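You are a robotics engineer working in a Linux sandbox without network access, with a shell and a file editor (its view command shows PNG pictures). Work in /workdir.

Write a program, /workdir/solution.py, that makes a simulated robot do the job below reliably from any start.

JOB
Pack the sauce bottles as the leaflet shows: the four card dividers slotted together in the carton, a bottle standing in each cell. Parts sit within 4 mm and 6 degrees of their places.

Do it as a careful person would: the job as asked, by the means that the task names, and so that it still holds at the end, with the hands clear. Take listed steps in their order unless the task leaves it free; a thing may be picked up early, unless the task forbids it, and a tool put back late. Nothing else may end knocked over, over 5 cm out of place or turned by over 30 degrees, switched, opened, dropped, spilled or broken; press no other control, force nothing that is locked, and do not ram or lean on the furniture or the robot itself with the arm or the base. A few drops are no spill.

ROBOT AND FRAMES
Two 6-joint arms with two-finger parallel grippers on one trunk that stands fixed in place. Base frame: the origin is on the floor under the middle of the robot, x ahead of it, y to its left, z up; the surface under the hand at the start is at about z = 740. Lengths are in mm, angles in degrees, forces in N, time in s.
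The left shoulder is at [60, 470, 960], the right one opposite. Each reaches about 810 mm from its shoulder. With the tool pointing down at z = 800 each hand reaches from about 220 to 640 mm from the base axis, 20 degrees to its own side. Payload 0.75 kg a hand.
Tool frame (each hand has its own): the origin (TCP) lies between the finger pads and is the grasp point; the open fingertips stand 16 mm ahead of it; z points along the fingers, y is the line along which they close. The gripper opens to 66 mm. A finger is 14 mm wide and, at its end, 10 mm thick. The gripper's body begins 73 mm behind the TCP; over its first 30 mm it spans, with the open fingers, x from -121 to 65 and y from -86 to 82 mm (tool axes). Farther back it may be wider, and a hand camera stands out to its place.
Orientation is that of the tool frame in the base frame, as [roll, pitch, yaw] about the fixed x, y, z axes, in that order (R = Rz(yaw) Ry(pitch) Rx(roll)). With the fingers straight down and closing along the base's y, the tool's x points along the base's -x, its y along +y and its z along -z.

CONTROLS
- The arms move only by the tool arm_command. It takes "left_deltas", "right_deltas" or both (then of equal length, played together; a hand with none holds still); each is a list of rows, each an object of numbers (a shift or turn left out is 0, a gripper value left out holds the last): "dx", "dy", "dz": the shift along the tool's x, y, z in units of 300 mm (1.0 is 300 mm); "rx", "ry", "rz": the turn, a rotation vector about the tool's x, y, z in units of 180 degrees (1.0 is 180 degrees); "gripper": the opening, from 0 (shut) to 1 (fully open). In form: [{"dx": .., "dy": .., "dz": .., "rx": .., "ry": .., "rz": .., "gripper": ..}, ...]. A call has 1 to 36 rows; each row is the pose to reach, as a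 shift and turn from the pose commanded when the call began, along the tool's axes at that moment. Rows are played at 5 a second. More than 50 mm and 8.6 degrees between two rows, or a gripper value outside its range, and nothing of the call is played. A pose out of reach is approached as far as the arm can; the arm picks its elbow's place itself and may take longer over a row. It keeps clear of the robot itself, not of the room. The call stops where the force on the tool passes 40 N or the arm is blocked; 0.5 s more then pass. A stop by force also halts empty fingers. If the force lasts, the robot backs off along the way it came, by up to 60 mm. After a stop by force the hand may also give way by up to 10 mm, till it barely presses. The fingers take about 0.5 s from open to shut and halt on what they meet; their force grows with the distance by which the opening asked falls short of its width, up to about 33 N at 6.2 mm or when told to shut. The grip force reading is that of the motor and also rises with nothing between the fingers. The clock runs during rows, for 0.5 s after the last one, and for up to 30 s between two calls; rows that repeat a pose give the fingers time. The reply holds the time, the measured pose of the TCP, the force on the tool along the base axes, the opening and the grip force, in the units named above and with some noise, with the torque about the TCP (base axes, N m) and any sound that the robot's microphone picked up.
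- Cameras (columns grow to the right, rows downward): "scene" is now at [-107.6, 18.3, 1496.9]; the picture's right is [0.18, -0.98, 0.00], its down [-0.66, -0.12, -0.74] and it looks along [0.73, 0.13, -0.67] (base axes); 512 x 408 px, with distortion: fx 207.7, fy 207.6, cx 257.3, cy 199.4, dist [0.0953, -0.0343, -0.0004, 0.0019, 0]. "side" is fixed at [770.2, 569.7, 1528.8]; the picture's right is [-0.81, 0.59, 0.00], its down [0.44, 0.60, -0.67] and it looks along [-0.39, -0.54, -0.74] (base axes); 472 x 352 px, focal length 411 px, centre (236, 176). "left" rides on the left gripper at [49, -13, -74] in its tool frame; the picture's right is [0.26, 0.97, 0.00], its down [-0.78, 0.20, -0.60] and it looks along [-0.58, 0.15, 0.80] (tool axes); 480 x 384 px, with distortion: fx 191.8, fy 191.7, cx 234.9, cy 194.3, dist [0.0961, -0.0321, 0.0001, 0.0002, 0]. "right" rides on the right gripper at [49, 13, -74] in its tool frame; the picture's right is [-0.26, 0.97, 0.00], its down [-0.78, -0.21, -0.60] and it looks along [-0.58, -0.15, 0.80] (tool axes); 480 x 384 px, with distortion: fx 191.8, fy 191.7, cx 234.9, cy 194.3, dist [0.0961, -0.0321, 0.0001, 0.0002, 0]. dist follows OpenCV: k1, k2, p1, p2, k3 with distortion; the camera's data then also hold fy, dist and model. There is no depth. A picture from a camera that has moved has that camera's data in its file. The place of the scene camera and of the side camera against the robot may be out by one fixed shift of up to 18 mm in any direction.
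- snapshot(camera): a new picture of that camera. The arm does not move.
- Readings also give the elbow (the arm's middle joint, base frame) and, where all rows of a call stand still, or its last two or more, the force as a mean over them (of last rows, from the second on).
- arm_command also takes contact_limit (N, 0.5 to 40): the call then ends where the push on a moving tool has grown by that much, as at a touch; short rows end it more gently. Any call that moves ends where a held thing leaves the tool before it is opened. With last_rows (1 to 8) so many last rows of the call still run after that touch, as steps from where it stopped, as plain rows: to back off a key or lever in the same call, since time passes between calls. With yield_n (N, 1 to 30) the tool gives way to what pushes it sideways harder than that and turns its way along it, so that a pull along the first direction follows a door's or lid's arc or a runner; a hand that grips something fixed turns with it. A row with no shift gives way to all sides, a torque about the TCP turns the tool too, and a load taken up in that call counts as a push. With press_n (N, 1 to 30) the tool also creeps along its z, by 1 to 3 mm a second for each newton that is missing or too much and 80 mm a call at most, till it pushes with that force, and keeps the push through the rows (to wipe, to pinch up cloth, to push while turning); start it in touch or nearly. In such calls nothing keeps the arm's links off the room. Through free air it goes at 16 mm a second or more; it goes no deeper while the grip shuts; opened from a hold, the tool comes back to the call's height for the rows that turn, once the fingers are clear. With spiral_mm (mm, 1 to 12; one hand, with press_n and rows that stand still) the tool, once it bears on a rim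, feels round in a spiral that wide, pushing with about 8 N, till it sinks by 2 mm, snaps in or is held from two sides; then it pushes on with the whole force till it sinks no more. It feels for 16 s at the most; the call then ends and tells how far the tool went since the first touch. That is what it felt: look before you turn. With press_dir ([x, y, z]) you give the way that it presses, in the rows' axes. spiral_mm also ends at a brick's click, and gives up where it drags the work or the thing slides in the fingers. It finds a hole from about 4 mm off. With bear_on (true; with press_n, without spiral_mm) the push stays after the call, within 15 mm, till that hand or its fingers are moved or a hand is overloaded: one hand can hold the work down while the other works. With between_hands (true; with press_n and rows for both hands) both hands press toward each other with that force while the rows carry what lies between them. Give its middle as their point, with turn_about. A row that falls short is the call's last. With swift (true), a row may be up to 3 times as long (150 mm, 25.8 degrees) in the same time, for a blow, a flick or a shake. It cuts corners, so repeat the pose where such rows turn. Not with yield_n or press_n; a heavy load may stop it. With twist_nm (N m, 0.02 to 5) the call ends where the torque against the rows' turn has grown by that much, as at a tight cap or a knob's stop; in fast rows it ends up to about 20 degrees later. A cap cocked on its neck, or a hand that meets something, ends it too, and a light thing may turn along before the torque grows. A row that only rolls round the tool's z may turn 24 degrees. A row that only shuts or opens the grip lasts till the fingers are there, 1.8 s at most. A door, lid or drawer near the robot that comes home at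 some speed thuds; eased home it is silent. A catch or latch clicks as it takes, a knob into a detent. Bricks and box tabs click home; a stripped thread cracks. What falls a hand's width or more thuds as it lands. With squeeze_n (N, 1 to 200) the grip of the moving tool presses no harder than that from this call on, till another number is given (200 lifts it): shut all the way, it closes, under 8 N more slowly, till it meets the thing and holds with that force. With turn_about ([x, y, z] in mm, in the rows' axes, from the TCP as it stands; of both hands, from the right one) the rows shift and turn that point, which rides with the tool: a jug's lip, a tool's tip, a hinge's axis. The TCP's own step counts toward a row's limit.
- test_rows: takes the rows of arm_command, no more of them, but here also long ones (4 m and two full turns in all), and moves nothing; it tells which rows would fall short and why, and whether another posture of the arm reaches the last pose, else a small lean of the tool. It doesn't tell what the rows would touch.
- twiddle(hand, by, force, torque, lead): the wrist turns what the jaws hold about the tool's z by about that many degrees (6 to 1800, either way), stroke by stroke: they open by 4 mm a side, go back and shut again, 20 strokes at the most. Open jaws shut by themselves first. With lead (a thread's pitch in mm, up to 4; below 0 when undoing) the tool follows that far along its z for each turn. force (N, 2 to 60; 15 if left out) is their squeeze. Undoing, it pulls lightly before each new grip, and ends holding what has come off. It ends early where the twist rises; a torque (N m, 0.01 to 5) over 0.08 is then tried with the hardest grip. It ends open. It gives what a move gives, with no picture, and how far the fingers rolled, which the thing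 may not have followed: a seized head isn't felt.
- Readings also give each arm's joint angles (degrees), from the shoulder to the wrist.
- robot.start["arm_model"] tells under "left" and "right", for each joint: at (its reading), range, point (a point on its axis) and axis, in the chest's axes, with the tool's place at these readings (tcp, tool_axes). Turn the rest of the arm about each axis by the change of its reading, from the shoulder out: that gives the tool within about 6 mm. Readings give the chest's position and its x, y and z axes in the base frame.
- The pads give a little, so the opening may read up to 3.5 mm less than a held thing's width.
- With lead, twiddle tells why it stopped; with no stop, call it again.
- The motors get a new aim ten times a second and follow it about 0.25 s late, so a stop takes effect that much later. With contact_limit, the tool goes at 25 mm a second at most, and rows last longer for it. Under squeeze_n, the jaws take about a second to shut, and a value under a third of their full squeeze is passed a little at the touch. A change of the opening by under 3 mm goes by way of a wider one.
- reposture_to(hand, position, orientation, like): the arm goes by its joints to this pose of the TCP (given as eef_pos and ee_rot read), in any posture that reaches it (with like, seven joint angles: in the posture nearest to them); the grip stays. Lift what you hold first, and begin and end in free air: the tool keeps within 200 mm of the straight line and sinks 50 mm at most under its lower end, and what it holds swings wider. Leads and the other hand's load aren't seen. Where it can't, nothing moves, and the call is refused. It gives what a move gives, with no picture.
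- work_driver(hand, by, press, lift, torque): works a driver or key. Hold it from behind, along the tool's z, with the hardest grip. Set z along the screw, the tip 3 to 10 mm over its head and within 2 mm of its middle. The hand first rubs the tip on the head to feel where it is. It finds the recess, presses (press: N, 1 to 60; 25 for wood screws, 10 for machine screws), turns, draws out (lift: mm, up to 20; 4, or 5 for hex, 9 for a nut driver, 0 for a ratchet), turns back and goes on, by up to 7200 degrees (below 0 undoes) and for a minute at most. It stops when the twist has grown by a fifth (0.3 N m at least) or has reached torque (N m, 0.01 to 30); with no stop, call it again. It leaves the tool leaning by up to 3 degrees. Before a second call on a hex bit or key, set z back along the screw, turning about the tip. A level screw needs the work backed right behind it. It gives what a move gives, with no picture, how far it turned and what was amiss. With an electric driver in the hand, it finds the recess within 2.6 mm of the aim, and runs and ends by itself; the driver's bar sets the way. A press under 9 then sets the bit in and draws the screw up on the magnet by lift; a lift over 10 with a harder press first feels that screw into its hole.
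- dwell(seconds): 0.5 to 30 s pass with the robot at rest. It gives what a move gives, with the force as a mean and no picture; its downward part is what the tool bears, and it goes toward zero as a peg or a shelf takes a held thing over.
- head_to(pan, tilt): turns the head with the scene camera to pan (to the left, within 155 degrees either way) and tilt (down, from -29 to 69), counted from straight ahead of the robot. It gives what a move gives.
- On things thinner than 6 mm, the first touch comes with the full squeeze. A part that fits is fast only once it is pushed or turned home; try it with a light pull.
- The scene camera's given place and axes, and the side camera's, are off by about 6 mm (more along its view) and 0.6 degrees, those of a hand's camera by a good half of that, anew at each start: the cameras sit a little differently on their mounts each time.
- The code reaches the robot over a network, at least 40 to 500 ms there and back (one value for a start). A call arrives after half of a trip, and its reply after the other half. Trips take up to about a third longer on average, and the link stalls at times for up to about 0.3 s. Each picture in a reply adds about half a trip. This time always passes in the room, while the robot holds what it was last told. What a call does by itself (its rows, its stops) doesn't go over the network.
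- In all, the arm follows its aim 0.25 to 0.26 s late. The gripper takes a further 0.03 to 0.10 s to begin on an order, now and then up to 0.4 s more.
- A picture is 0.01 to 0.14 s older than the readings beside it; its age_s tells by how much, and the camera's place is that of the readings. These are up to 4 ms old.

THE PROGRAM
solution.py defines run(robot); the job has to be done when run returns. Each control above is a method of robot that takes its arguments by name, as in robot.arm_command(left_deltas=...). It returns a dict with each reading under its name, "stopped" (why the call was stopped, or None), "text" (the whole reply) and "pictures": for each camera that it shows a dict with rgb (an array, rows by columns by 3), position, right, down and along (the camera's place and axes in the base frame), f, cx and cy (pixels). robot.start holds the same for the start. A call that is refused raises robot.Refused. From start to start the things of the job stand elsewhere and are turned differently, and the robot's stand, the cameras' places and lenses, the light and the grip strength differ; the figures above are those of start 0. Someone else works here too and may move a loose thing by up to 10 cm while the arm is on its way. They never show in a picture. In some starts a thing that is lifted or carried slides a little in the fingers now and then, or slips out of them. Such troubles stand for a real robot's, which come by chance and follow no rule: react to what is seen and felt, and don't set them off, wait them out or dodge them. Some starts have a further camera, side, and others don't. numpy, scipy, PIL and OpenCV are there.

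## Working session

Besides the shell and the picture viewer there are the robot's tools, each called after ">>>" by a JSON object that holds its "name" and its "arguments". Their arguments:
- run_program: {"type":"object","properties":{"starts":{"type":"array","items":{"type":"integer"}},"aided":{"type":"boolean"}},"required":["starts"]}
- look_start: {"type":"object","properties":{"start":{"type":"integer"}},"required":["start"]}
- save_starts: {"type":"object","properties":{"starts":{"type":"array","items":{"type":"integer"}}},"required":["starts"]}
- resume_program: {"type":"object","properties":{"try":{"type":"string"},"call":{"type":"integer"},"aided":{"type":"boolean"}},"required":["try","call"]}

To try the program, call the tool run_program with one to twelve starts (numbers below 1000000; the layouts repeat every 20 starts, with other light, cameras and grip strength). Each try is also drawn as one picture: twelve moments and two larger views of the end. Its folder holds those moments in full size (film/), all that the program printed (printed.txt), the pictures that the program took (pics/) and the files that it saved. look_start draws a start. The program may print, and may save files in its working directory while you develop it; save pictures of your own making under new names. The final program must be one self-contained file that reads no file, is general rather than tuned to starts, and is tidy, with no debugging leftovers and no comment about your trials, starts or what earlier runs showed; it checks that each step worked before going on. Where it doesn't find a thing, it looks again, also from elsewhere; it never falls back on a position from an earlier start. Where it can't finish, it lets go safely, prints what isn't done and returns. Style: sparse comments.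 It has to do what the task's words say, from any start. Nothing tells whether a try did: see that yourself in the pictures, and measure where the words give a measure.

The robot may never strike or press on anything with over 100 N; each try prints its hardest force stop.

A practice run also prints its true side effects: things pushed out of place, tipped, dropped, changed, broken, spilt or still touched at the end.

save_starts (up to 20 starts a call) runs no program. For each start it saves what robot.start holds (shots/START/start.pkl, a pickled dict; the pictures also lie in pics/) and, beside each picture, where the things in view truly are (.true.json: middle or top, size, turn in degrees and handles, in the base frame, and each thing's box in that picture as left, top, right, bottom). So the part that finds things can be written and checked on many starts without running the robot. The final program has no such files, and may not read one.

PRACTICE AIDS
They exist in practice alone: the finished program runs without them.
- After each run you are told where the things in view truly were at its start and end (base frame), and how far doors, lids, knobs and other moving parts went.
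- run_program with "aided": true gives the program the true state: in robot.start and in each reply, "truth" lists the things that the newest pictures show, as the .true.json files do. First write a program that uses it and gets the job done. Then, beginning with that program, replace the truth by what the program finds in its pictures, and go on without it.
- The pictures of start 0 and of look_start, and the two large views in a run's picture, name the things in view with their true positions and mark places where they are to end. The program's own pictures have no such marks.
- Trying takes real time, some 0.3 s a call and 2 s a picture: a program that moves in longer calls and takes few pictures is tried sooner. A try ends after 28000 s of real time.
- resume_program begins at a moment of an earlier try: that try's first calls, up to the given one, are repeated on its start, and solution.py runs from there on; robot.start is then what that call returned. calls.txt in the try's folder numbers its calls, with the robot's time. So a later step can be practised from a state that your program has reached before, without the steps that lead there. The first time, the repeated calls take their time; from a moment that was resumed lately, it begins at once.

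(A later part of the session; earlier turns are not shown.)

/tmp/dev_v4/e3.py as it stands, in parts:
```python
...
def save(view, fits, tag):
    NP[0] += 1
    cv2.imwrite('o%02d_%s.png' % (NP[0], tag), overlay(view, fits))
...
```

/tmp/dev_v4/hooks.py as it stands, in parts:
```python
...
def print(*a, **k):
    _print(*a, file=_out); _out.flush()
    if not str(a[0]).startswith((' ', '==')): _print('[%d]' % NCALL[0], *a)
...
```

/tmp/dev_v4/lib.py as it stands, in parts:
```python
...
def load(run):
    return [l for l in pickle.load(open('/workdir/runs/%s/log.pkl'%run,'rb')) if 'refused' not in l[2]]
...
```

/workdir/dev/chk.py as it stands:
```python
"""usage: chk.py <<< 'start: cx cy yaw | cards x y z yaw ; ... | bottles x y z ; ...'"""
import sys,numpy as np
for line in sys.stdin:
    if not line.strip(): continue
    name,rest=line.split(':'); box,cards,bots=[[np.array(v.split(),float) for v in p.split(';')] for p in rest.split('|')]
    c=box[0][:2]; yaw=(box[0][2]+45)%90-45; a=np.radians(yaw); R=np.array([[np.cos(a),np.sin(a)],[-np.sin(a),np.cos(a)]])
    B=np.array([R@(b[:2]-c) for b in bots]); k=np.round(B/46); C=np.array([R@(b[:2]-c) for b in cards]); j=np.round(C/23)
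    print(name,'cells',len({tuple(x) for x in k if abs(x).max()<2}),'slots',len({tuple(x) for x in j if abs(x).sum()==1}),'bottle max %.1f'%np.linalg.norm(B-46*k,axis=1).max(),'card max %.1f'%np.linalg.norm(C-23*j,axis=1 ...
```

View /tmp/m_shift.png

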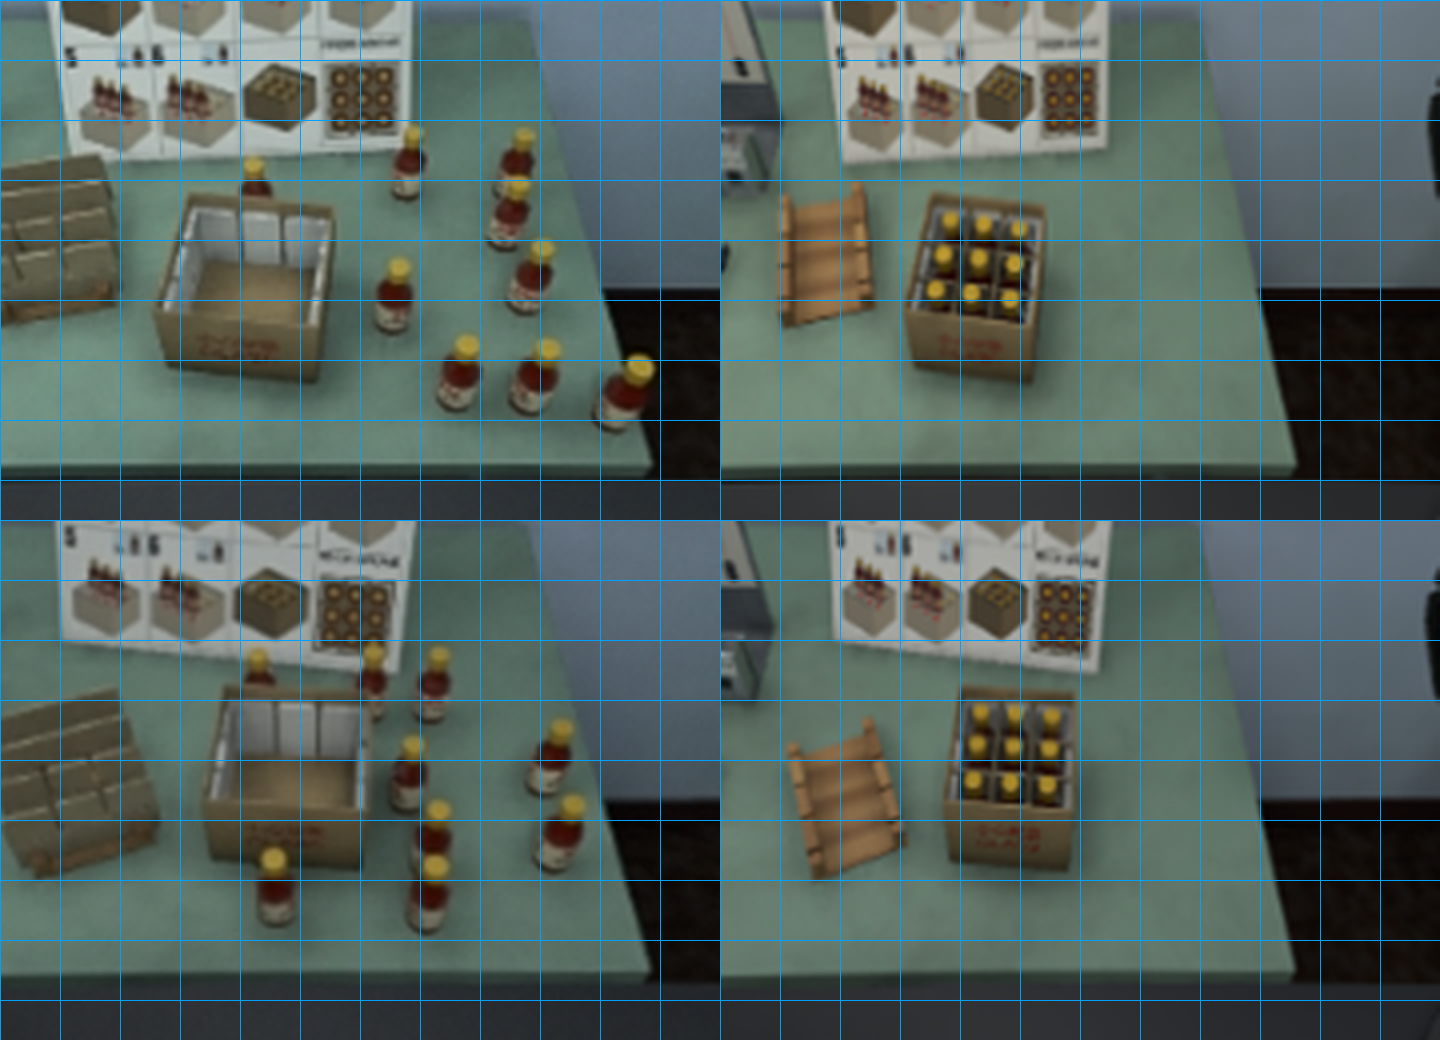

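>>> {"name": "run_program", "arguments": {"starts": [40000,41001,42002,43004,44005,45012,46013,47014,48016,49018,50003,51010], "aided": false}}

```text
start 40000: the program ran to its end; ended at 474 s after 327 calls; force stops 0; side effects: none; picture: runs/034_start40000/film.png
truly, at the start (base frame, mm): 
truly, at the end (base frame, mm): bottle carton middle [459.0, 104.0, 792.0], turned -167.0 degrees; card divider middle [480.0, 109.0, 784.0], turned -77.0 degrees; card divider middle [436.0, 99.0, 784.0], turned -77.0 degrees; card divider middle [453.0, 126.0, 784.0], turned 13.0 degrees; card divider middle [463.0, 81.0, 784.0], turned 13.0 degrees; sauce bottle middle [491.0, 159.0, 792.0], turned -29.0 degrees; sauce bottle middle [458.0, 104.0, 792.0], turned 61.0 degrees; sauce bottle middle [512.0, 69.0, 792.0], turned 112.0 degrees; sauce bottle middle [403.0, 138.0, 792.0], turned 167.0 degrees; sauce bottle middle [467.0, 59.0, 792.0], turned 73.0 degrees; sauce bottle middle [423.0, 49.0, 792.0], turned 27.0 degrees; sauce bottle middle [502.0, 115.0, 792.0], turned 112.0 degrees; sauce bottle middle [414.0, 94.0, 792.0], turned -109.0 degrees; sauce bottle middle [448.0, 149.0, 792.0], turned 167.0 degrees; lock lead middle [368.0, 494.0, 743.0]; divider holder middle [470.0, 331.0, 755.0], turned -115.0 degrees
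Done: four dividers and nine bottles are in the carton.

start 41001: the program ran to its end; ended at 494 s after 316 calls; force stops 0; side effects: none; picture: runs/034_start41001/film.png
truly, at the start (base frame, mm): 
truly, at the end (base frame, mm): bottle carton middle [446.0, 59.0, 792.0], turned -178.0 degrees; card divider middle [469.0, 61.0, 784.0], turned -88.0 degrees; card divider middle [423.0, 58.0, 784.0], turned -88.0 degrees; card divider middle [445.0, 82.0, 784.0], turned 3.0 degrees; card divider middle [447.0, 36.0, 784.0], turned 3.0 degrees; sauce bottle middle [446.0, 58.0, 792.0], turned -179.0 degrees; sauce bottle middle [400.0, 57.0, 792.0], turned -105.0 degrees; sauce bottle middle [489.0, 107.0, 792.0], turned -74.0 degrees; sauce bottle middle [444.0, 105.0, 792.0], turned -2.0 degrees; sauce bottle middle [494.0, 15.0, 792.0], turned 146.0 degrees; sauce bottle middle [399.0, 104.0, 792.0], turned 32.0 degrees; sauce bottle middle [450.0, 12.0, 792.0], turned -76.0 degrees; sauce bottle middle [492.0, 60.0, 792.0], turned -76.0 degrees; sauce bottle middle [402.0, 10.0, 792.0], turned -77.0 degrees; lock lead middle [368.0, 494.0, 743.0]; divider holder middle [438.0, 322.0, 755.0], turned -73.0 degrees
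Done: four dividers and nine bottles are in the carton.

start 42002: the program ran to its end; ended at 575 s after 388 calls; force stops 0; side effects: none; picture: runs/034_start42002/film.png
truly, at the start (base frame, mm): bottle carton middle [524.0, 9.0, 792.0], turned 88.0 degrees; card divider middle [428.0, 239.0, 786.0], turned -104.0 degrees; card divider middle [472.0, 228.0, 786.0], turned -104.0 degrees; card divider middle [516.0, 217.0, 786.0], turned -104.0 degrees; card divider middle [560.0, 206.0, 786.0], turned -104.0 degrees; sauce bottle middle [479.0, -213.0, 788.0], turned -158.0 degrees; sauce bottle middle [460.0, -297.0, 788.0], turned 97.0 degrees; sauce bottle middle [378.0, -285.0, 788.0], turned 15.0 degrees; sauce bottle middle [364.0, -194.0, 788.0], turned 161.0 degrees; sauce bottle middle [708.0, -320.0, 788.0], turned 174.0 degrees; sauce bottle middle [478.0, -135.0, 788.0], turned 114.0 degrees; sauce bottle middle [315.0, -296.0, 788.0], turned 170.0 degrees; sauce bottle middle [396.0, -104.0, 788.0], turned -169.0 degrees; sauce bottle middle [569.0, -308.0, 788.0], turned -15.0 degrees; divider holder middle [494.0, 222.0, 755.0], turned -104.0 degrees; lock lead middle [418.0, 394.0, 743.0]
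truly, at the end (base frame, mm): bottle carton middle [480.0, 38.0, 792.0], turned 91.0 degrees; card divider middle [502.0, 38.0, 784.0], turned -89.0 degrees; card divider middle [456.0, 38.0, 784.0], turned -89.0 degrees; card divider middle [479.0, 61.0, 784.0], turned 1.0 degrees; card divider middle [480.0, 15.0, 784.0], turned 1.0 degrees; sauce bottle middle [481.0, 38.0, 792.0], turned -140.0 degrees; sauce bottle middle [527.0, -7.0, 792.0], turned 119.0 degrees; sauce bottle middle [527.0, 40.0, 792.0], turned 57.0 degrees; sauce bottle middle [480.0, -8.0, 792.0], turned -173.0 degrees; sauce bottle middle [434.0, 83.0, 792.0], turned -143.0 degrees; sauce bottle middle [436.0, -10.0, 792.0], turned 166.0 degrees; sauce bottle middle [479.0, 84.0, 792.0], turned 168.0 degrees; sauce bottle middle [526.0, 85.0, 792.0], turned -87.0 degrees; sauce bottle middle [432.0, 39.0, 792.0], turned 1.0 degrees; lock lead middle [418.0, 394.0, 743.0]; lock lead middle [418.0, 490.0, 743.0]
Done: four dividers and nine bottles are in the carton.

start 43004: the program ran to its end; ended at 461 s after 326 calls; force stops 0; side effects: none; picture: runs/034_start43004/film.png
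truly, at the start (base frame, mm): 
truly, at the end (base frame, mm): bottle carton middle [366.0, -27.0, 792.0], turned -89.0 degrees; card divider middle [389.0, -26.0, 784.0], turned -88.0 degrees; card divider middle [344.0, -27.0, 784.0], turned -89.0 degrees; card divider middle [366.0, -4.0, 784.0], turned 1.0 degrees; card divider middle [367.0, -49.0, 784.0], turned 1.0 degrees; sauce bottle middle [319.0, 17.0, 792.0], turned -18.0 degrees; sauce bottle middle [323.0, -73.0, 792.0], turned -77.0 degrees; sauce bottle middle [364.0, 19.0, 792.0], turned -56.0 degrees; sauce bottle middle [367.0, -73.0, 792.0], turned 177.0 degrees; sauce bottle middle [410.0, -26.0, 792.0], turned 126.0 degrees; sauce bottle middle [366.0, -27.0, 792.0], turned 21.0 degrees; sauce bottle middle [410.0, 20.0, 792.0], turned -147.0 degrees; sauce bottle middle [320.0, -29.0, 792.0], turned -81.0 degrees; sauce bottle middle [412.0, -70.0, 792.0], turned -88.0 degrees; lock lead middle [368.0, 344.0, 743.0]; lock lead middle [368.0, 440.0, 743.0]
Done: four dividers and nine bottles are in the carton.

start 44005: the program ran to its end; ended at 501 s after 298 calls; force stops 0; side effects: none; picture: runs/034_start44005/film.png
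truly, at the start (base frame, mm): 
truly, at the end (base frame, mm): bottle carton middle [426.0, 127.0, 792.0], turned -84.0 degrees; card divider middle [449.0, 129.0, 784.0], turned -84.0 degrees; card divider middle [403.0, 125.0, 784.0], turned -84.0 degrees; card divider middle [423.0, 150.0, 784.0], turned 6.0 degrees; card divider middle [429.0, 104.0, 784.0], turned 6.0 degrees; sauce bottle middle [477.0, 87.0, 792.0], turned -89.0 degrees; sauce bottle middle [425.0, 127.0, 792.0], turned -106.0 degrees; sauce bottle middle [421.0, 173.0, 792.0], turned 76.0 degrees; sauce bottle middle [470.0, 131.0, 792.0], turned 96.0 degrees; sauce bottle middle [386.0, 75.0, 792.0], turned 35.0 degrees; sauce bottle middle [432.0, 80.0, 792.0], turned 152.0 degrees; sauce bottle middle [380.0, 121.0, 792.0], turned 77.0 degrees; sauce bottle middle [374.0, 167.0, 792.0], turned 129.0 degrees; sauce bottle middle [467.0, 177.0, 792.0], turned -38.0 degrees; lock lead middle [368.0, 544.0, 743.0]; divider holder middle [494.0, 336.0, 755.0], turned -106.0 degrees
Done: four dividers and nine bottles are in the carton.

start 45012: the program ran to its end; ended at 442 s after 317 calls; force stops 0; side effects: none; picture: runs/034_start45012/film.png
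truly, at the start (base frame, mm): bottle carton middle [364.0, 95.0, 792.0], turned -89.0 degrees; card divider middle [446.0, 322.0, 786.0], turned -113.0 degrees; card divider middle [487.0, 304.0, 786.0], turned -113.0 degrees; card divider middle [529.0, 286.0, 786.0], turned -113.0 degrees; card divider middle [570.0, 269.0, 786.0], turned -113.0 degrees; sauce bottle middle [499.0, -150.0, 788.0], turned -69.0 degrees; sauce bottle middle [301.0, -248.0, 788.0], turned -71.0 degrees; sauce bottle middle [404.0, -65.0, 788.0], turned 88.0 degrees; sauce bottle middle [522.0, 84.0, 788.0], turned 141.0 degrees; sauce bottle middle [430.0, -168.0, 788.0], turned -110.0 degrees; sauce bottle middle [294.0, -83.0, 788.0], turned -129.0 degrees; sauce bottle middle [490.0, -9.0, 788.0], turned -26.0 degrees; sauce bottle middle [338.0, -151.0, 788.0], turned 30.0 degrees; sauce bottle middle [589.0, 10.0, 788.0], turned 163.0 degrees; divider holder middle [508.0, 295.0, 755.0], turned -113.0 degrees
truly, at the end (base frame, mm): bottle carton middle [366.0, 98.0, 792.0], turned -89.0 degrees; card divider middle [389.0, 99.0, 784.0], turned -89.0 degrees; card divider middle [342.0, 98.0, 784.0], turned -89.0 degrees; card divider middle [365.0, 121.0, 784.0], turned 2.0 degrees; card divider middle [366.0, 75.0, 784.0], turned 1.0 degrees; sauce bottle middle [321.0, 50.0, 792.0], turned -1.0 degrees; sauce bottle middle [364.0, 99.0, 792.0], turned -51.0 degrees; sauce bottle middle [363.0, 146.0, 792.0], turned 78.0 degrees; sauce bottle middle [410.0, 101.0, 792.0], turned 134.0 degrees; sauce bottle middle [318.0, 95.0, 792.0], turned -84.0 degrees; sauce bottle middle [410.0, 144.0, 792.0], turned -125.0 degrees; sauce bottle middle [319.0, 144.0, 792.0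], turned -90.0 degrees; sauce bottle middle [365.0, 52.0, 792.0], turned 41.0 degrees; sauce bottle middle [412.0, 55.0, 792.0], turned 155.0 degrees; lock lead middle [368.0, 494.0, 743.0]; barrel plug middle [484.0, 471.0, 746.0], turned -90.0 degrees
Done: four dividers and nine bottles are in the carton.

start 46013: the program ran to its end; ended at 485 s after 318 calls; force stops 0; side effects: none; picture: runs/034_start46013/film.png
truly, at the start (base frame, mm): bottle carton middle [435.0, -25.0, 792.0], turned -90.0 degrees; card divider middle [425.0, 229.0, 786.0], turned -89.0 degrees; card divider middle [470.0, 230.0, 786.0], turned -89.0 degrees; card divider middle [515.0, 231.0, 786.0], turned -89.0 degrees; card divider middle [560.0, 232.0, 786.0], turned -89.0 degrees; sauce bottle middle [275.0, -217.0, 788.0], turned 75.0 degrees; sauce bottle middle [563.0, 30.0, 788.0], turned 173.0 degrees; sauce bottle middle [387.0, -159.0, 788.0], turned -137.0 degrees; sauce bottle middle [309.0, 89.0, 788.0], turned -107.0 degrees; sauce bottle middle [511.0, -154.0, 788.0], turned -114.0 degrees; sauce bottle middle [500.0, -255.0, 788.0], turned 162.0 degrees; sauce bottle middle [533.0, -334.0, 788.0], turned -139.0 degrees; sauce bottle middle [422.0, -310.0, 788.0], turned -3.0 degrees; sauce bottle middle [279.0, -290.0, 788.0], turned -77.0 degrees; divider holder middle [493.0, 230.0, 755.0], turned -89.0 degrees; lock lead middle [368.0, 394.0, 743.0]
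truly, at the end (base frame, mm): bottle carton middle [432.0, 9.0, 792.0], turned -90.0 degrees; card divider middle [454.0, 8.0, 784.0], turned -90.0 degrees; card divider middle [409.0, 8.0, 784.0], turned -90.0 degrees; card divider middle [432.0, 31.0, 784.0], turned 0.0 degrees; card divider middle [432.0, -15.0, 784.0], turned 0.0 degrees; sauce bottle middle [478.0, -37.0, 792.0], turned 91.0 degrees; sauce bottle middle [478.0, 52.0, 792.0], turned -130.0 degrees; sauce bottle middle [432.0, 8.0, 792.0], turned -129.0 degrees; sauce bottle middle [386.0, 54.0, 792.0], turned -135.0 degrees; sauce bottle middle [386.0, 8.0, 792.0], turned -34.0 degrees; sauce bottle middle [431.0, -39.0, 792.0], turned -154.0 degrees; sauce bottle middle [386.0, -38.0, 792.0], turned -62.0 degrees; sauce bottle middle [431.0, 54.0, 792.0], turned 28.0 degrees; sauce bottle middle [477.0, 8.0, 792.0], turned -67.0 degrees; lock lead middle [368.0, 394.0, 743.0]; lock lead middle [368.0, 490.0, 743.0]
Done: four dividers and nine bottles are in the carton.

start 47014: the program ran to its end; ended at 453 s after 329 calls; force stops 0; side effects: none; picture: runs/034_start47014/film.png
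truly, at the start (base frame, mm): bottle carton middle [437.0, 50.0, 792.0], turned -90.0 degrees; card divider middle [425.0, 227.0, 786.0], turned -59.0 degrees; card divider middle [464.0, 250.0, 786.0], turned -59.0 degrees; card divider middle [503.0, 273.0, 786.0], turned -59.0 degrees; card divider middle [541.0, 296.0, 786.0], turned -59.0 degrees; sauce bottle middle [310.0, -33.0, 788.0], turned -128.0 degrees; sauce bottle middle [326.0, -116.0, 788.0], turned -173.0 degrees; sauce bottle middle [391.0, -122.0, 788.0], turned -178.0 degrees; sauce bottle middle [321.0, 113.0, 788.0], turned -87.0 degrees; sauce bottle middle [578.0, -239.0, 788.0], turned -164.0 degrees; sauce bottle middle [329.0, -255.0, 788.0], turned 68.0 degrees; sauce bottle middle [557.0, -70.0, 788.0], turned 87.0 degrees; sauce bottle middle [579.0, 52.0, 788.0], turned 82.0 degrees; sauce bottle middle [561.0, -136.0, 788.0], turned 161.0 degrees; divider holder middle [483.0, 261.0, 755.0], turned -59.0 degrees; barrel plug middle [484.0, 421.0, 746.0], turned -90.0 degrees
truly, at the end (base frame, mm): bottle carton middle [432.0, 50.0, 792.0], turned -90.0 degrees; card divider middle [455.0, 51.0, 784.0], turned -90.0 degrees; card divider middle [409.0, 51.0, 784.0], turned -90.0 degrees; card divider middle [433.0, 73.0, 784.0], turned 0.0 degrees; card divider middle [432.0, 27.0, 784.0], turned 0.0 degrees; sauce bottle middle [479.0, 48.0, 792.0], turned -109.0 degrees; sauce bottle middle [431.0, 95.0, 792.0], turned 168.0 degrees; sauce bottle middle [433.0, 4.0, 792.0], turned -152.0 degrees; sauce bottle middle [479.0, 95.0, 792.0], turned -115.0 degrees; sauce bottle middle [385.0, 50.0, 792.0], turned -151.0 degrees; sauce bottle middle [432.0, 50.0, 792.0],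 turned 84.0 degrees; sauce bottle middle [477.0, 4.0, 792.0], turned 117.0 degrees; sauce bottle middle [386.0, 95.0, 792.0], turned 133.0 degrees; sauce bottle middle [386.0, 3.0, 792.0], turned -137.0 degrees; lock lead middle [368.0, 444.0, 743.0]; lock lead middle [368.0, 540.0, 743.0]
Done: four dividers and nine bottles are in the carton.

start 48016: the program ran to its end; ended at 473 s after 305 calls; force stops 0; side effects: none; picture: runs/034_start48016/film.png
truly, at the start (base frame, mm): bottle carton middle [433.0, 84.0, 792.0], turned -94.0 degrees; card divider middle [285.0, 293.0, 786.0], turned -100.0 degrees; card divider middle [330.0, 286.0, 786.0], turned -100.0 degrees; card divider middle [374.0, 278.0, 786.0], turned -100.0 degrees; card divider middle [419.0, 271.0, 786.0], turned -100.0 degrees; sauce bottle middle [555.0, 201.0, 788.0], turned -5.0 degrees; sauce bottle middle [348.0, -191.0, 788.0], turned -49.0 degrees; sauce bottle middle [551.0, -128.0, 788.0], turned -180.0 degrees; sauce bottle middle [449.0, -55.0, 788.0], turned -124.0 degrees; sauce bottle middle [347.0, -77.0, 788.0], turned 25.0 degrees; sauce bottle middle [293.0, 26.0, 788.0], turned -118.0 degrees; sauce bottle middle [566.0, -41.0, 788.0], turned 79.0 degrees; sauce bottle middle [662.0, -166.0, 788.0], turned -41.0 degrees; sauce bottle middle [281.0, -218.0, 788.0], turned 116.0 degrees; divider holder middle [352.0, 282.0, 755.0], turned -100.0 degrees; leaflet middle [727.0, 99.0, 873.0], turned -94.0 degrees
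truly, at the end (base frame, mm): bottle carton middle [435.0, 83.0, 792.0], turned -93.0 degrees; card divider middle [459.0, 82.0, 784.0], turned -93.0 degrees; card divider middle [413.0, 84.0, 784.0], turned -93.0 degrees; card divider middle [436.0, 106.0, 784.0], turned -3.0 degrees; card divider middle [434.0, 60.0, 784.0], turned -3.0 degrees; sauce bottle middle [437.0, 129.0, 792.0], turned -39.0 degrees; sauce bottle middle [389.0, 39.0, 792.0], turned 5.0 degrees; sauce bottle middle [390.0, 128.0, 792.0], turned -154.0 degrees; sauce bottle middle [436.0, 83.0, 792.0], turned -116.0 degrees; sauce bottle middle [481.0, 80.0, 792.0], turned 44.0 degrees; sauce bottle middle [484.0, 127.0, 792.0], turned -115.0 degrees; sauce bottle middle [479.0, 36.0, 792.0], turned 109.0 degrees; sauce bottle middle [389.0, 83.0, 792.0], turned 13.0 degrees; sauce bottle middle [434.0, 36.0, 792.0], turned 142.0 degrees; divider holder middle [348.0, 283.0, 755.0], turned -100.0 degrees; lock lead middle [368.0, 494.0, 743.0]
Done: four dividers and nine bottles are in the carton.

start 49018: the program ran to its end; ended at 487 s after 314 calls; force stops 0; side effects: none; picture: runs/034_start49018/film.png
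truly, at the start (base frame, mm): bottle carton middle [463.0, -8.0, 792.0], turned -13.0 degrees; card divider middle [364.0, 167.0, 786.0], turned -57.0 degrees; card divider middle [402.0, 191.0, 786.0], turned -57.0 degrees; card divider middle [440.0, 215.0, 786.0], turned -57.0 degrees; card divider middle [477.0, 240.0, 786.0], turned -57.0 degrees; sauce bottle middle [404.0, -301.0, 788.0], turned -9.0 degrees; sauce bottle middle [621.0, -173.0, 788.0], turned -121.0 degrees; sauce bottle middle [338.0, -341.0, 788.0], turned 141.0 degrees; sauce bottle middle [526.0, -266.0, 788.0], turned -180.0 degrees; sauce bottle middle [435.0, -157.0, 788.0], turned -133.0 degrees; sauce bottle middle [603.0, -262.0, 788.0], turned -3.0 degrees; sauce bottle middle [347.0, -187.0, 788.0], turned 12.0 degrees; sauce bottle middle [526.0, -143.0, 788.0], turned -112.0 degrees; sauce bottle middle [633.0, -101.0, 788.0], turned 95.0 degrees; divider holder middle [421.0, 203.0, 755.0], turned -57.0 degrees; lock lead middle [418.0, 394.0, 743.0]
truly, at the end (base frame, mm): bottle carton middle [413.0, -10.0, 792.0], turned -6.0 degrees; card divider middle [436.0, -13.0, 784.0], turned -96.0 degrees; card divider middle [391.0, -8.0, 784.0], turned -96.0 degrees; card divider middle [416.0, 12.0, 784.0], turned -6.0 degrees; card divider middle [411.0, -33.0, 784.0], turned -6.0 degrees; sauce bottle middle [454.0, -62.0, 792.0], turned 32.0 degrees; sauce bottle middle [363.0, -53.0, 792.0], turned -56.0 degrees; sauce bottle middle [459.0, -16.0, 792.0], turned 165.0 degrees; sauce bottle middle [408.0, -57.0, 792.0], turned -133.0 degrees; sauce bottle middle [414.0, -11.0, 792.0], turned -140.0 degrees; sauce bottle middle [369.0, -7.0, 792.0], turned 92.0 degrees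; sauce bottle middle [418.0, 34.0, 792.0], turned 22.0 degrees; sauce bottle middle [372.0, 38.0, 792.0], turned -129.0 degrees; sauce bottle middle [463.0, 30.0, 792.0], turned 114.0 degrees; lock lead middle [418.0, 394.0, 743.0]; lock lead middle [418.0, 490.0, 743.0]
Done: four dividers and nine bottles are in the carton.

start 50003: the program ran to its end; ended at 452 s after 323 calls; force stops 0; side effects: none; picture: runs/034_start50003/film.png
truly, at the start (base frame, mm): bottle carton middle [443.0, 36.0, 792.0], turned 97.0 degrees; card divider middle [438.0, 271.0, 786.0], turned -102.0 degrees; card divider middle [482.0, 261.0, 786.0], turned -102.0 degrees; card divider middle [526.0, 252.0, 786.0], turned -102.0 degrees; card divider middle [570.0, 242.0, 786.0], turned -102.0 degrees; sauce bottle middle [292.0, -114.0, 788.0], turned 79.0 degrees; sauce bottle middle [473.0, -104.0, 788.0], turned -7.0 degrees; sauce bottle middle [282.0, -36.0, 788.0], turned -19.0 degrees; sauce bottle middle [317.0, 164.0, 788.0], turned -103.0 degrees; sauce bottle middle [307.0, 98.0, 788.0], turned -174.0 degrees; sauce bottle middle [486.0, -194.0, 788.0], turned -57.0 degrees; sauce bottle middle [356.0, -248.0, 788.0], turned 16.0 degrees; sauce bottle middle [513.0, -269.0, 788.0], turned 124.0 degrees; sauce bottle middle [389.0, -117.0, 788.0], turned 87.0 degrees; divider holder middle [504.0, 256.0, 755.0], turned -102.0 degrees; lock lead middle [368.0, 444.0, 743.0]
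truly, at the end (base frame, mm): bottle carton middle [442.0, 39.0, 792.0], turned 96.0 degrees; card divider middle [465.0, 41.0, 784.0], turned -84.0 degrees; card divider middle [420.0, 38.0, 784.0], turned -84.0 degrees; card divider middle [440.0, 62.0, 784.0], turned 6.0 degrees; card divider middle [445.0, 16.0, 784.0], turned 6.0 degrees; sauce bottle middle [488.0, 42.0, 792.0], turned 103.0 degrees; sauce bottle middle [401.0, -12.0, 792.0], turned 66.0 degrees; sauce bottle middle [438.0, 84.0, 792.0], turned -18.0 degrees; sauce bottle middle [392.0, 80.0, 792.0], turned -142.0 degrees; sauce bottle middle [483.0, 89.0, 792.0], turned 180.0 degrees; sauce bottle middle [396.0, 33.0, 792.0], turned -54.0 degrees; sauce bottle middle [441.0, 38.0, 792.0], turned 33.0 degrees; sauce bottle middle [490.0, -3.0, 792.0], turned 148.0 degrees; sauce bottle middle [446.0, -8.0, 792.0], turned 110.0 degrees; lock lead middle [368.0, 444.0, 743.0]; lock lead middle [368.0, 540.0, 743.0]
Done: four dividers and nine bottles are in the carton.

start 51010: the program ran to its end; ended at 540 s after 329 calls; force stops 0; side effects: none; picture: runs/034_start51010/film.png
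truly, at the start (base frame, mm): 
truly, at the end (base frame, mm): bottle carton middle [377.0, 44.0, 792.0], turned 86.0 degrees; card divider middle [400.0, 43.0, 784.0], turned -94.0 degrees; card divider middle [354.0, 46.0, 784.0], turned -94.0 degrees; card divider middle [378.0, 67.0, 784.0], turned -4.0 degrees; card divider middle [375.0, 22.0, 784.0], turned -4.0 degrees; sauce bottle middle [422.0, -4.0, 792.0], turned 31.0 degrees; sauce bottle middle [374.0, -2.0, 792.0], turned 126.0 degrees; sauce bottle middle [377.0, 44.0, 792.0], turned -59.0 degrees; sauce bottle middle [426.0, 87.0, 792.0], turned -142.0 degrees; sauce bottle middle [423.0, 40.0, 792.0], turned 51.0 degrees; sauce bottle middle [333.0, 47.0, 792.0], turned -106.0 degrees; sauce bottle middle [329.0, 0.0, 792.0], turned 102.0 degrees; sauce bottle middle [335.0, 91.0, 792.0], turned 45.0 degrees; sauce bottle middle [379.0, 90.0, 792.0], turned -54.0 degrees; lock lead middle [368.0, 394.0, 743.0]; lock lead middle [368.0, 490.0, 743.0]
Trouble: the bottle has slipped out of the fingers.
Done: four dividers and nine bottles are in the carton.
```

```bash
cd /workdir && python dev/chk.py <<'EOF'
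40000: 459 104 -167 | 480 109 -77; 436 99 -77; 453 126 13; 463 81 13 | 491 159; 458 104; 512 69; 403 138; 467 59; 423 49; 502 115; 414 94; 448 149
41001: 446 59 -178 | 469 61 -88; 423 58 -88; 445 82 3; 447 36 3 | 446 58; 400 57; 489 107; 444 105; 494 15; 399 104; 450 12; 492 60; 402 10
42002: 480 38 91 | 502 38 -89; 456 38 -89; 479 61 1; 480 15 1 | 481 38; 527 -7; 527 40; 480 -8; 434 83; 436 -10; 479 84; 526 85; 432 39
43004: 366 -27 -89 | 389 -26 -88; 344 -27 -89; 366 -4 1; 367 -49 1 | 319 17; 323 -73; 364 19; 367 -73; 410 -26; 366 -27; 410 20; 320 -29; 412 -70
44005: 426 127 -84 | 449 129 -84; 403 125 -84; 423 150 6; 429 104 6 | 477 87; 425 127; 421 173; 470 131; 386 75; 432 80; 380 121; 374 167; 467 177
45012: 366 98 -89 | 389 99 -89; 342 98 -89; 365 121 2; 366 75 1 | 321 50; 364 99; 363 146; 410 101; 318 95; 410 144; 319 144; 365 52; 412 55
46013: 432 9 -90 | 454 8 -90; 409 8 -90; 432 31 0; 432 -15 0 | 478 -37; 478 52; 432 8; 386 54; 386 8; 431 -39; 386 -38; 431 54; 477 8
47014: 432 50 -90 | 455 51 -90; 409 51 -90; 433 73 0; 432 27 0 | 479 48; 431 95; 433 4; 479 95; 385 50; 432 50; 477 4; 386 95; 386 3
48016: 435 83 -93 | 459 82 -93; 413 84 -93; 436 106 -3; 434 60 -3 | 437 129; 389 39; 390 128; 436 83; 481 80; 484 127; 479 36; 389 83; 434 36
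49018: 413 -10 -6 | 436 -13 -96; 391 -8 -96; 416 12 -6; 411 -33 -6 | 454 -62; 363 -53; 459 -16; 408 -57; 414 -11; 369 -7; 418 34; 372 38; 463 30
50003: 442 39 96 | 465 41 -84; 420 38 -84; 440 62 6; 445 16 6 | 488 42; 401 -12; 438 84; 392 80; 483 89; 396 33; 441 38; 490 -3; 446 -8
51010: 377 44 86 | 400 43 -94; 354 46 -94; 378 67 -4; 375 22 -4 | 422 -4; 374 -2; 377 44; 426 87; 423 40; 333 47; 329 0; 335 91; 379 90
EOF
cmp solution.py runs/034_start40000/solution.py && echo "solution.py is the tried one"; cp solution.py /tmp/final_v2.py; grep -nE "open\(|pickle|truth|imwrite|np\.load" solution.py
python - <<'EOF'
import glob
from PIL import Image, ImageDraw
ds=sorted(glob.glob('runs/034_start*'))
im=Image.new('RGB',(1440,864))
for i,d in enumerate(ds):
    f=sorted(glob.glob(d+'/pics/*.png'))[-1]
    p=Image.open(f).convert('RGB').resize((360,288),Image.LANCZOS).point(lambda v:min(255,int(255*(v/255)**0.7)))
    ImageDraw.Draw(p).text((4,274),d[-5:],fill=(255,255,0)); im.paste(p,(360*(i%4),288*(i//4)))
im.save('/tmp/m34_end.png')
im=Image.new('RGB',(1440,1152))
for r,s in enumerate((46013,42002,49018,51010)):
    fs=sorted(glob.glob('runs/034_start%d/pics/*.png'%s))
    if s==51010:
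        k=[i for i,f in enumerate(fs) if 'scene' in f][-1]; sel=fs[k-3:k+1]
    else:
        fs=[f for f in fs if not f.split('/')[-1].startswith('000')]; sel=fs[2:6]
    for c,f in enumerate(sel):
        p=Image.open(f).convert('RGB').resize((360,288),Image.LANCZOS).point(lambda v:min(255,int(255*(v/255)**0.7)))
        ImageDraw.Draw(p).text((4,274),'%d %s'%(s,f.split('/')[-1]),fill=(255,255,0)); im.paste(p,(360*c,288*r))
im.save('/tmp/m34_ev.png')
EOF
```

```text
40000 cells 9 slots 4 bottle max 2.5 card max 1.4 card turn 0.0
41001 cells 9 slots 4 bottle max 2.6 card max 1.2 card turn 1.0
42002 cells 9 slots 4 bottle max 2.7 card max 1.1 card turn 0.0
43004 cells 9 slots 4 bottle max 2.3 card max 1.2 card turn 1.0
44005 cells 9 slots 4 bottle max 1.9 card max 0.6 card turn 0.0
45012 cells 9 slots 4 bottle max 3.0 card max 1.1 card turn 1.0
46013 cells 9 slots 4 bottle max 3.0 card max 1.4 card turn 0.0
47014 cells 9 slots 4 bottle max 2.2 card max 1.0 card turn 0.0
48016 cells 9 slots 4 bottle max 3.7 card max 1.1 card turn 0.0
49018 cells 9 slots 4 bottle max 2.6 card max 1.1 card turn 0.0
50003 cells 9 slots 4 bottle max 2.8 card max 1.7 card turn 0.0
51010 cells 9 slots 4 bottle max 2.6 card max 1.0 card turn 0.0
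solution.py is the tried one
```

View /tmp/m34_end.png

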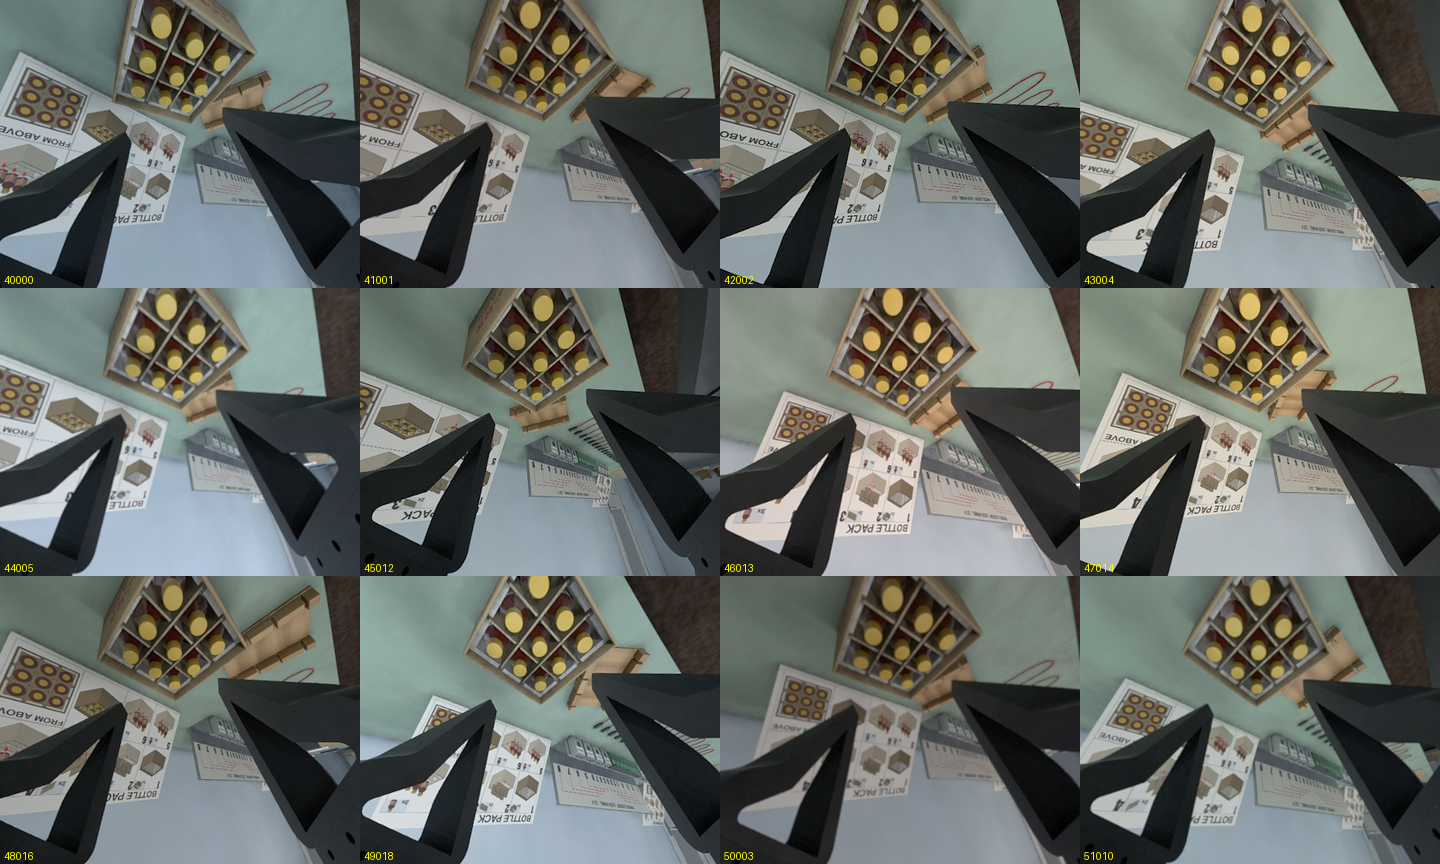

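View /tmp/m34_ev.png

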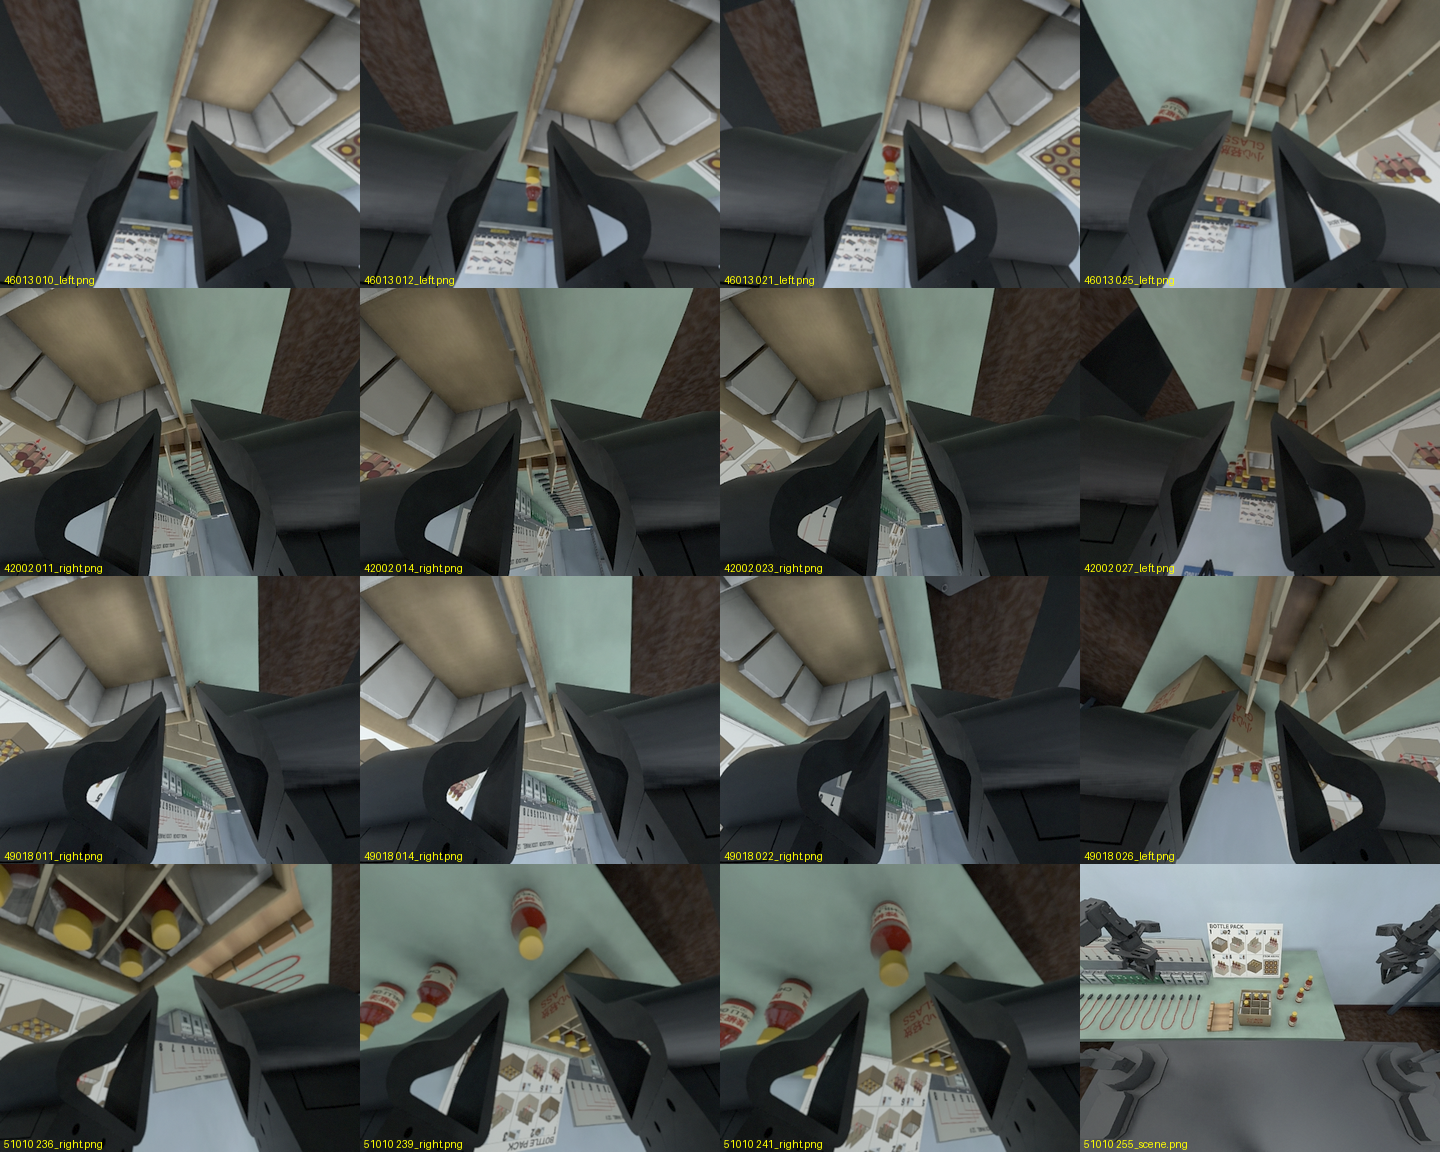

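```bash
cd /workdir && python - <<'EOF'
import glob,json,numpy as np
from PIL import Image, ImageDraw
rows=[]
for d in sorted(glob.glob('runs/034_start*')):
    fs=[f for f in sorted(glob.glob(d+'/pics/*.json')) if 'left' in f or 'right' in f]
    P=[np.array(json.load(open(f))['position']) for f in fs]; sel=[]
    for i in range(2,len(fs)):
        side=[f.split('_')[-1] for f in fs[i-2:i+1]]
        if len(set(side))==1 and np.linalg.norm((P[i]-P[i-1])[:2])<25 and np.linalg.norm((P[i-1]-P[i-2])[:2])<25 and P[i][2]<P[i-1][2]<P[i-2][2]:
            sel.append(fs[i][:-4]+'png')
    rows.append((d,sel)); print(d,len(sel))
n=max(len(s) for _,s in rows); w=1600//n; h=int(w*0.62)
im=Image.new('RGB',(w*n,h*12))
for r,(d,sel) in enumerate(rows):
    for c,f in enumerate(sel):
        im.paste(Image.open(f).convert('RGB').crop((40,0,440,248)).resize((w,h),Image.LANCZOS).point(lambda v:min(255,int(255*(v/255)**0.7))),(w*c,h*r))
im.save('/tmp/m34_rel.png')
EOF
```

```text
runs/034_start40000 9
runs/034_start41001 9
runs/034_start42002 9
runs/034_start43004 9
runs/034_start44005 9
runs/034_start45012 9
runs/034_start46013 9
runs/034_start47014 9
runs/034_start48016 9
runs/034_start49018 9
runs/034_start50003 9
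runs/034_start51010 9
```

View /tmp/m34_rel.png

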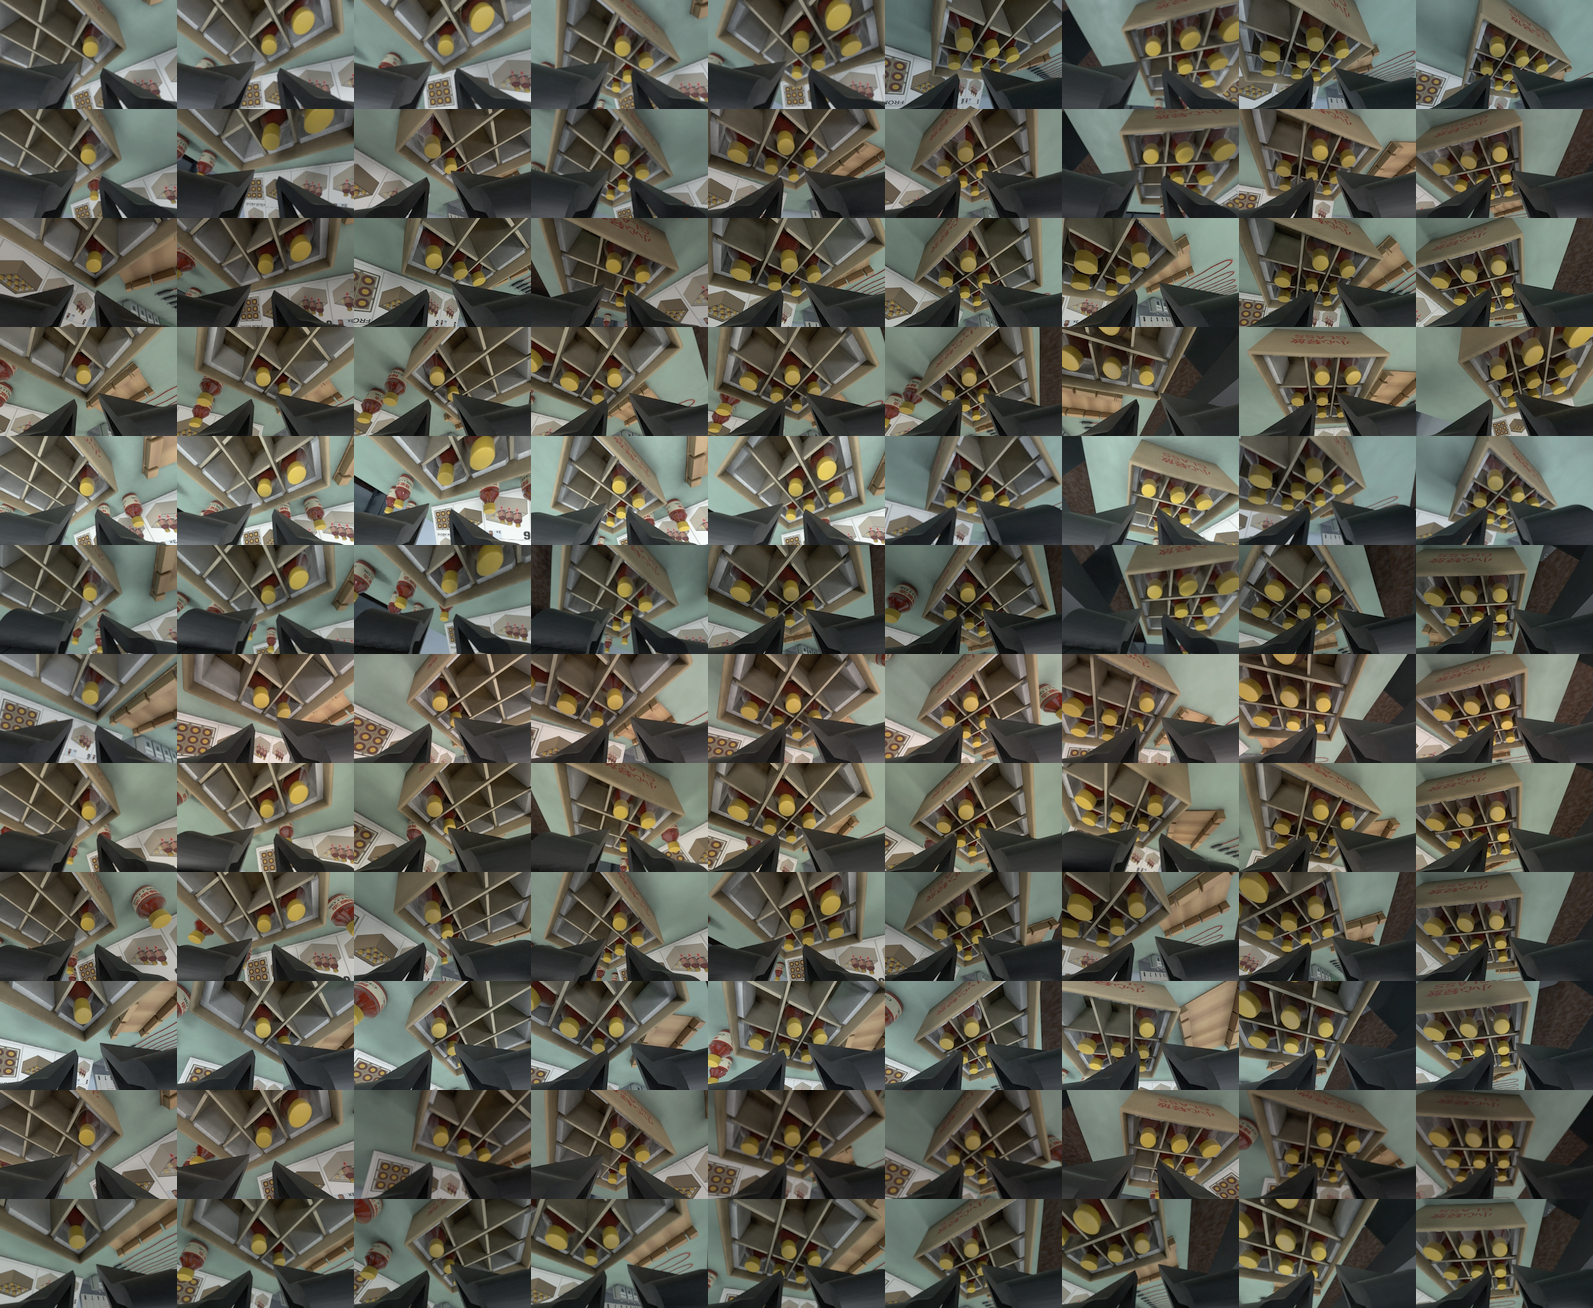

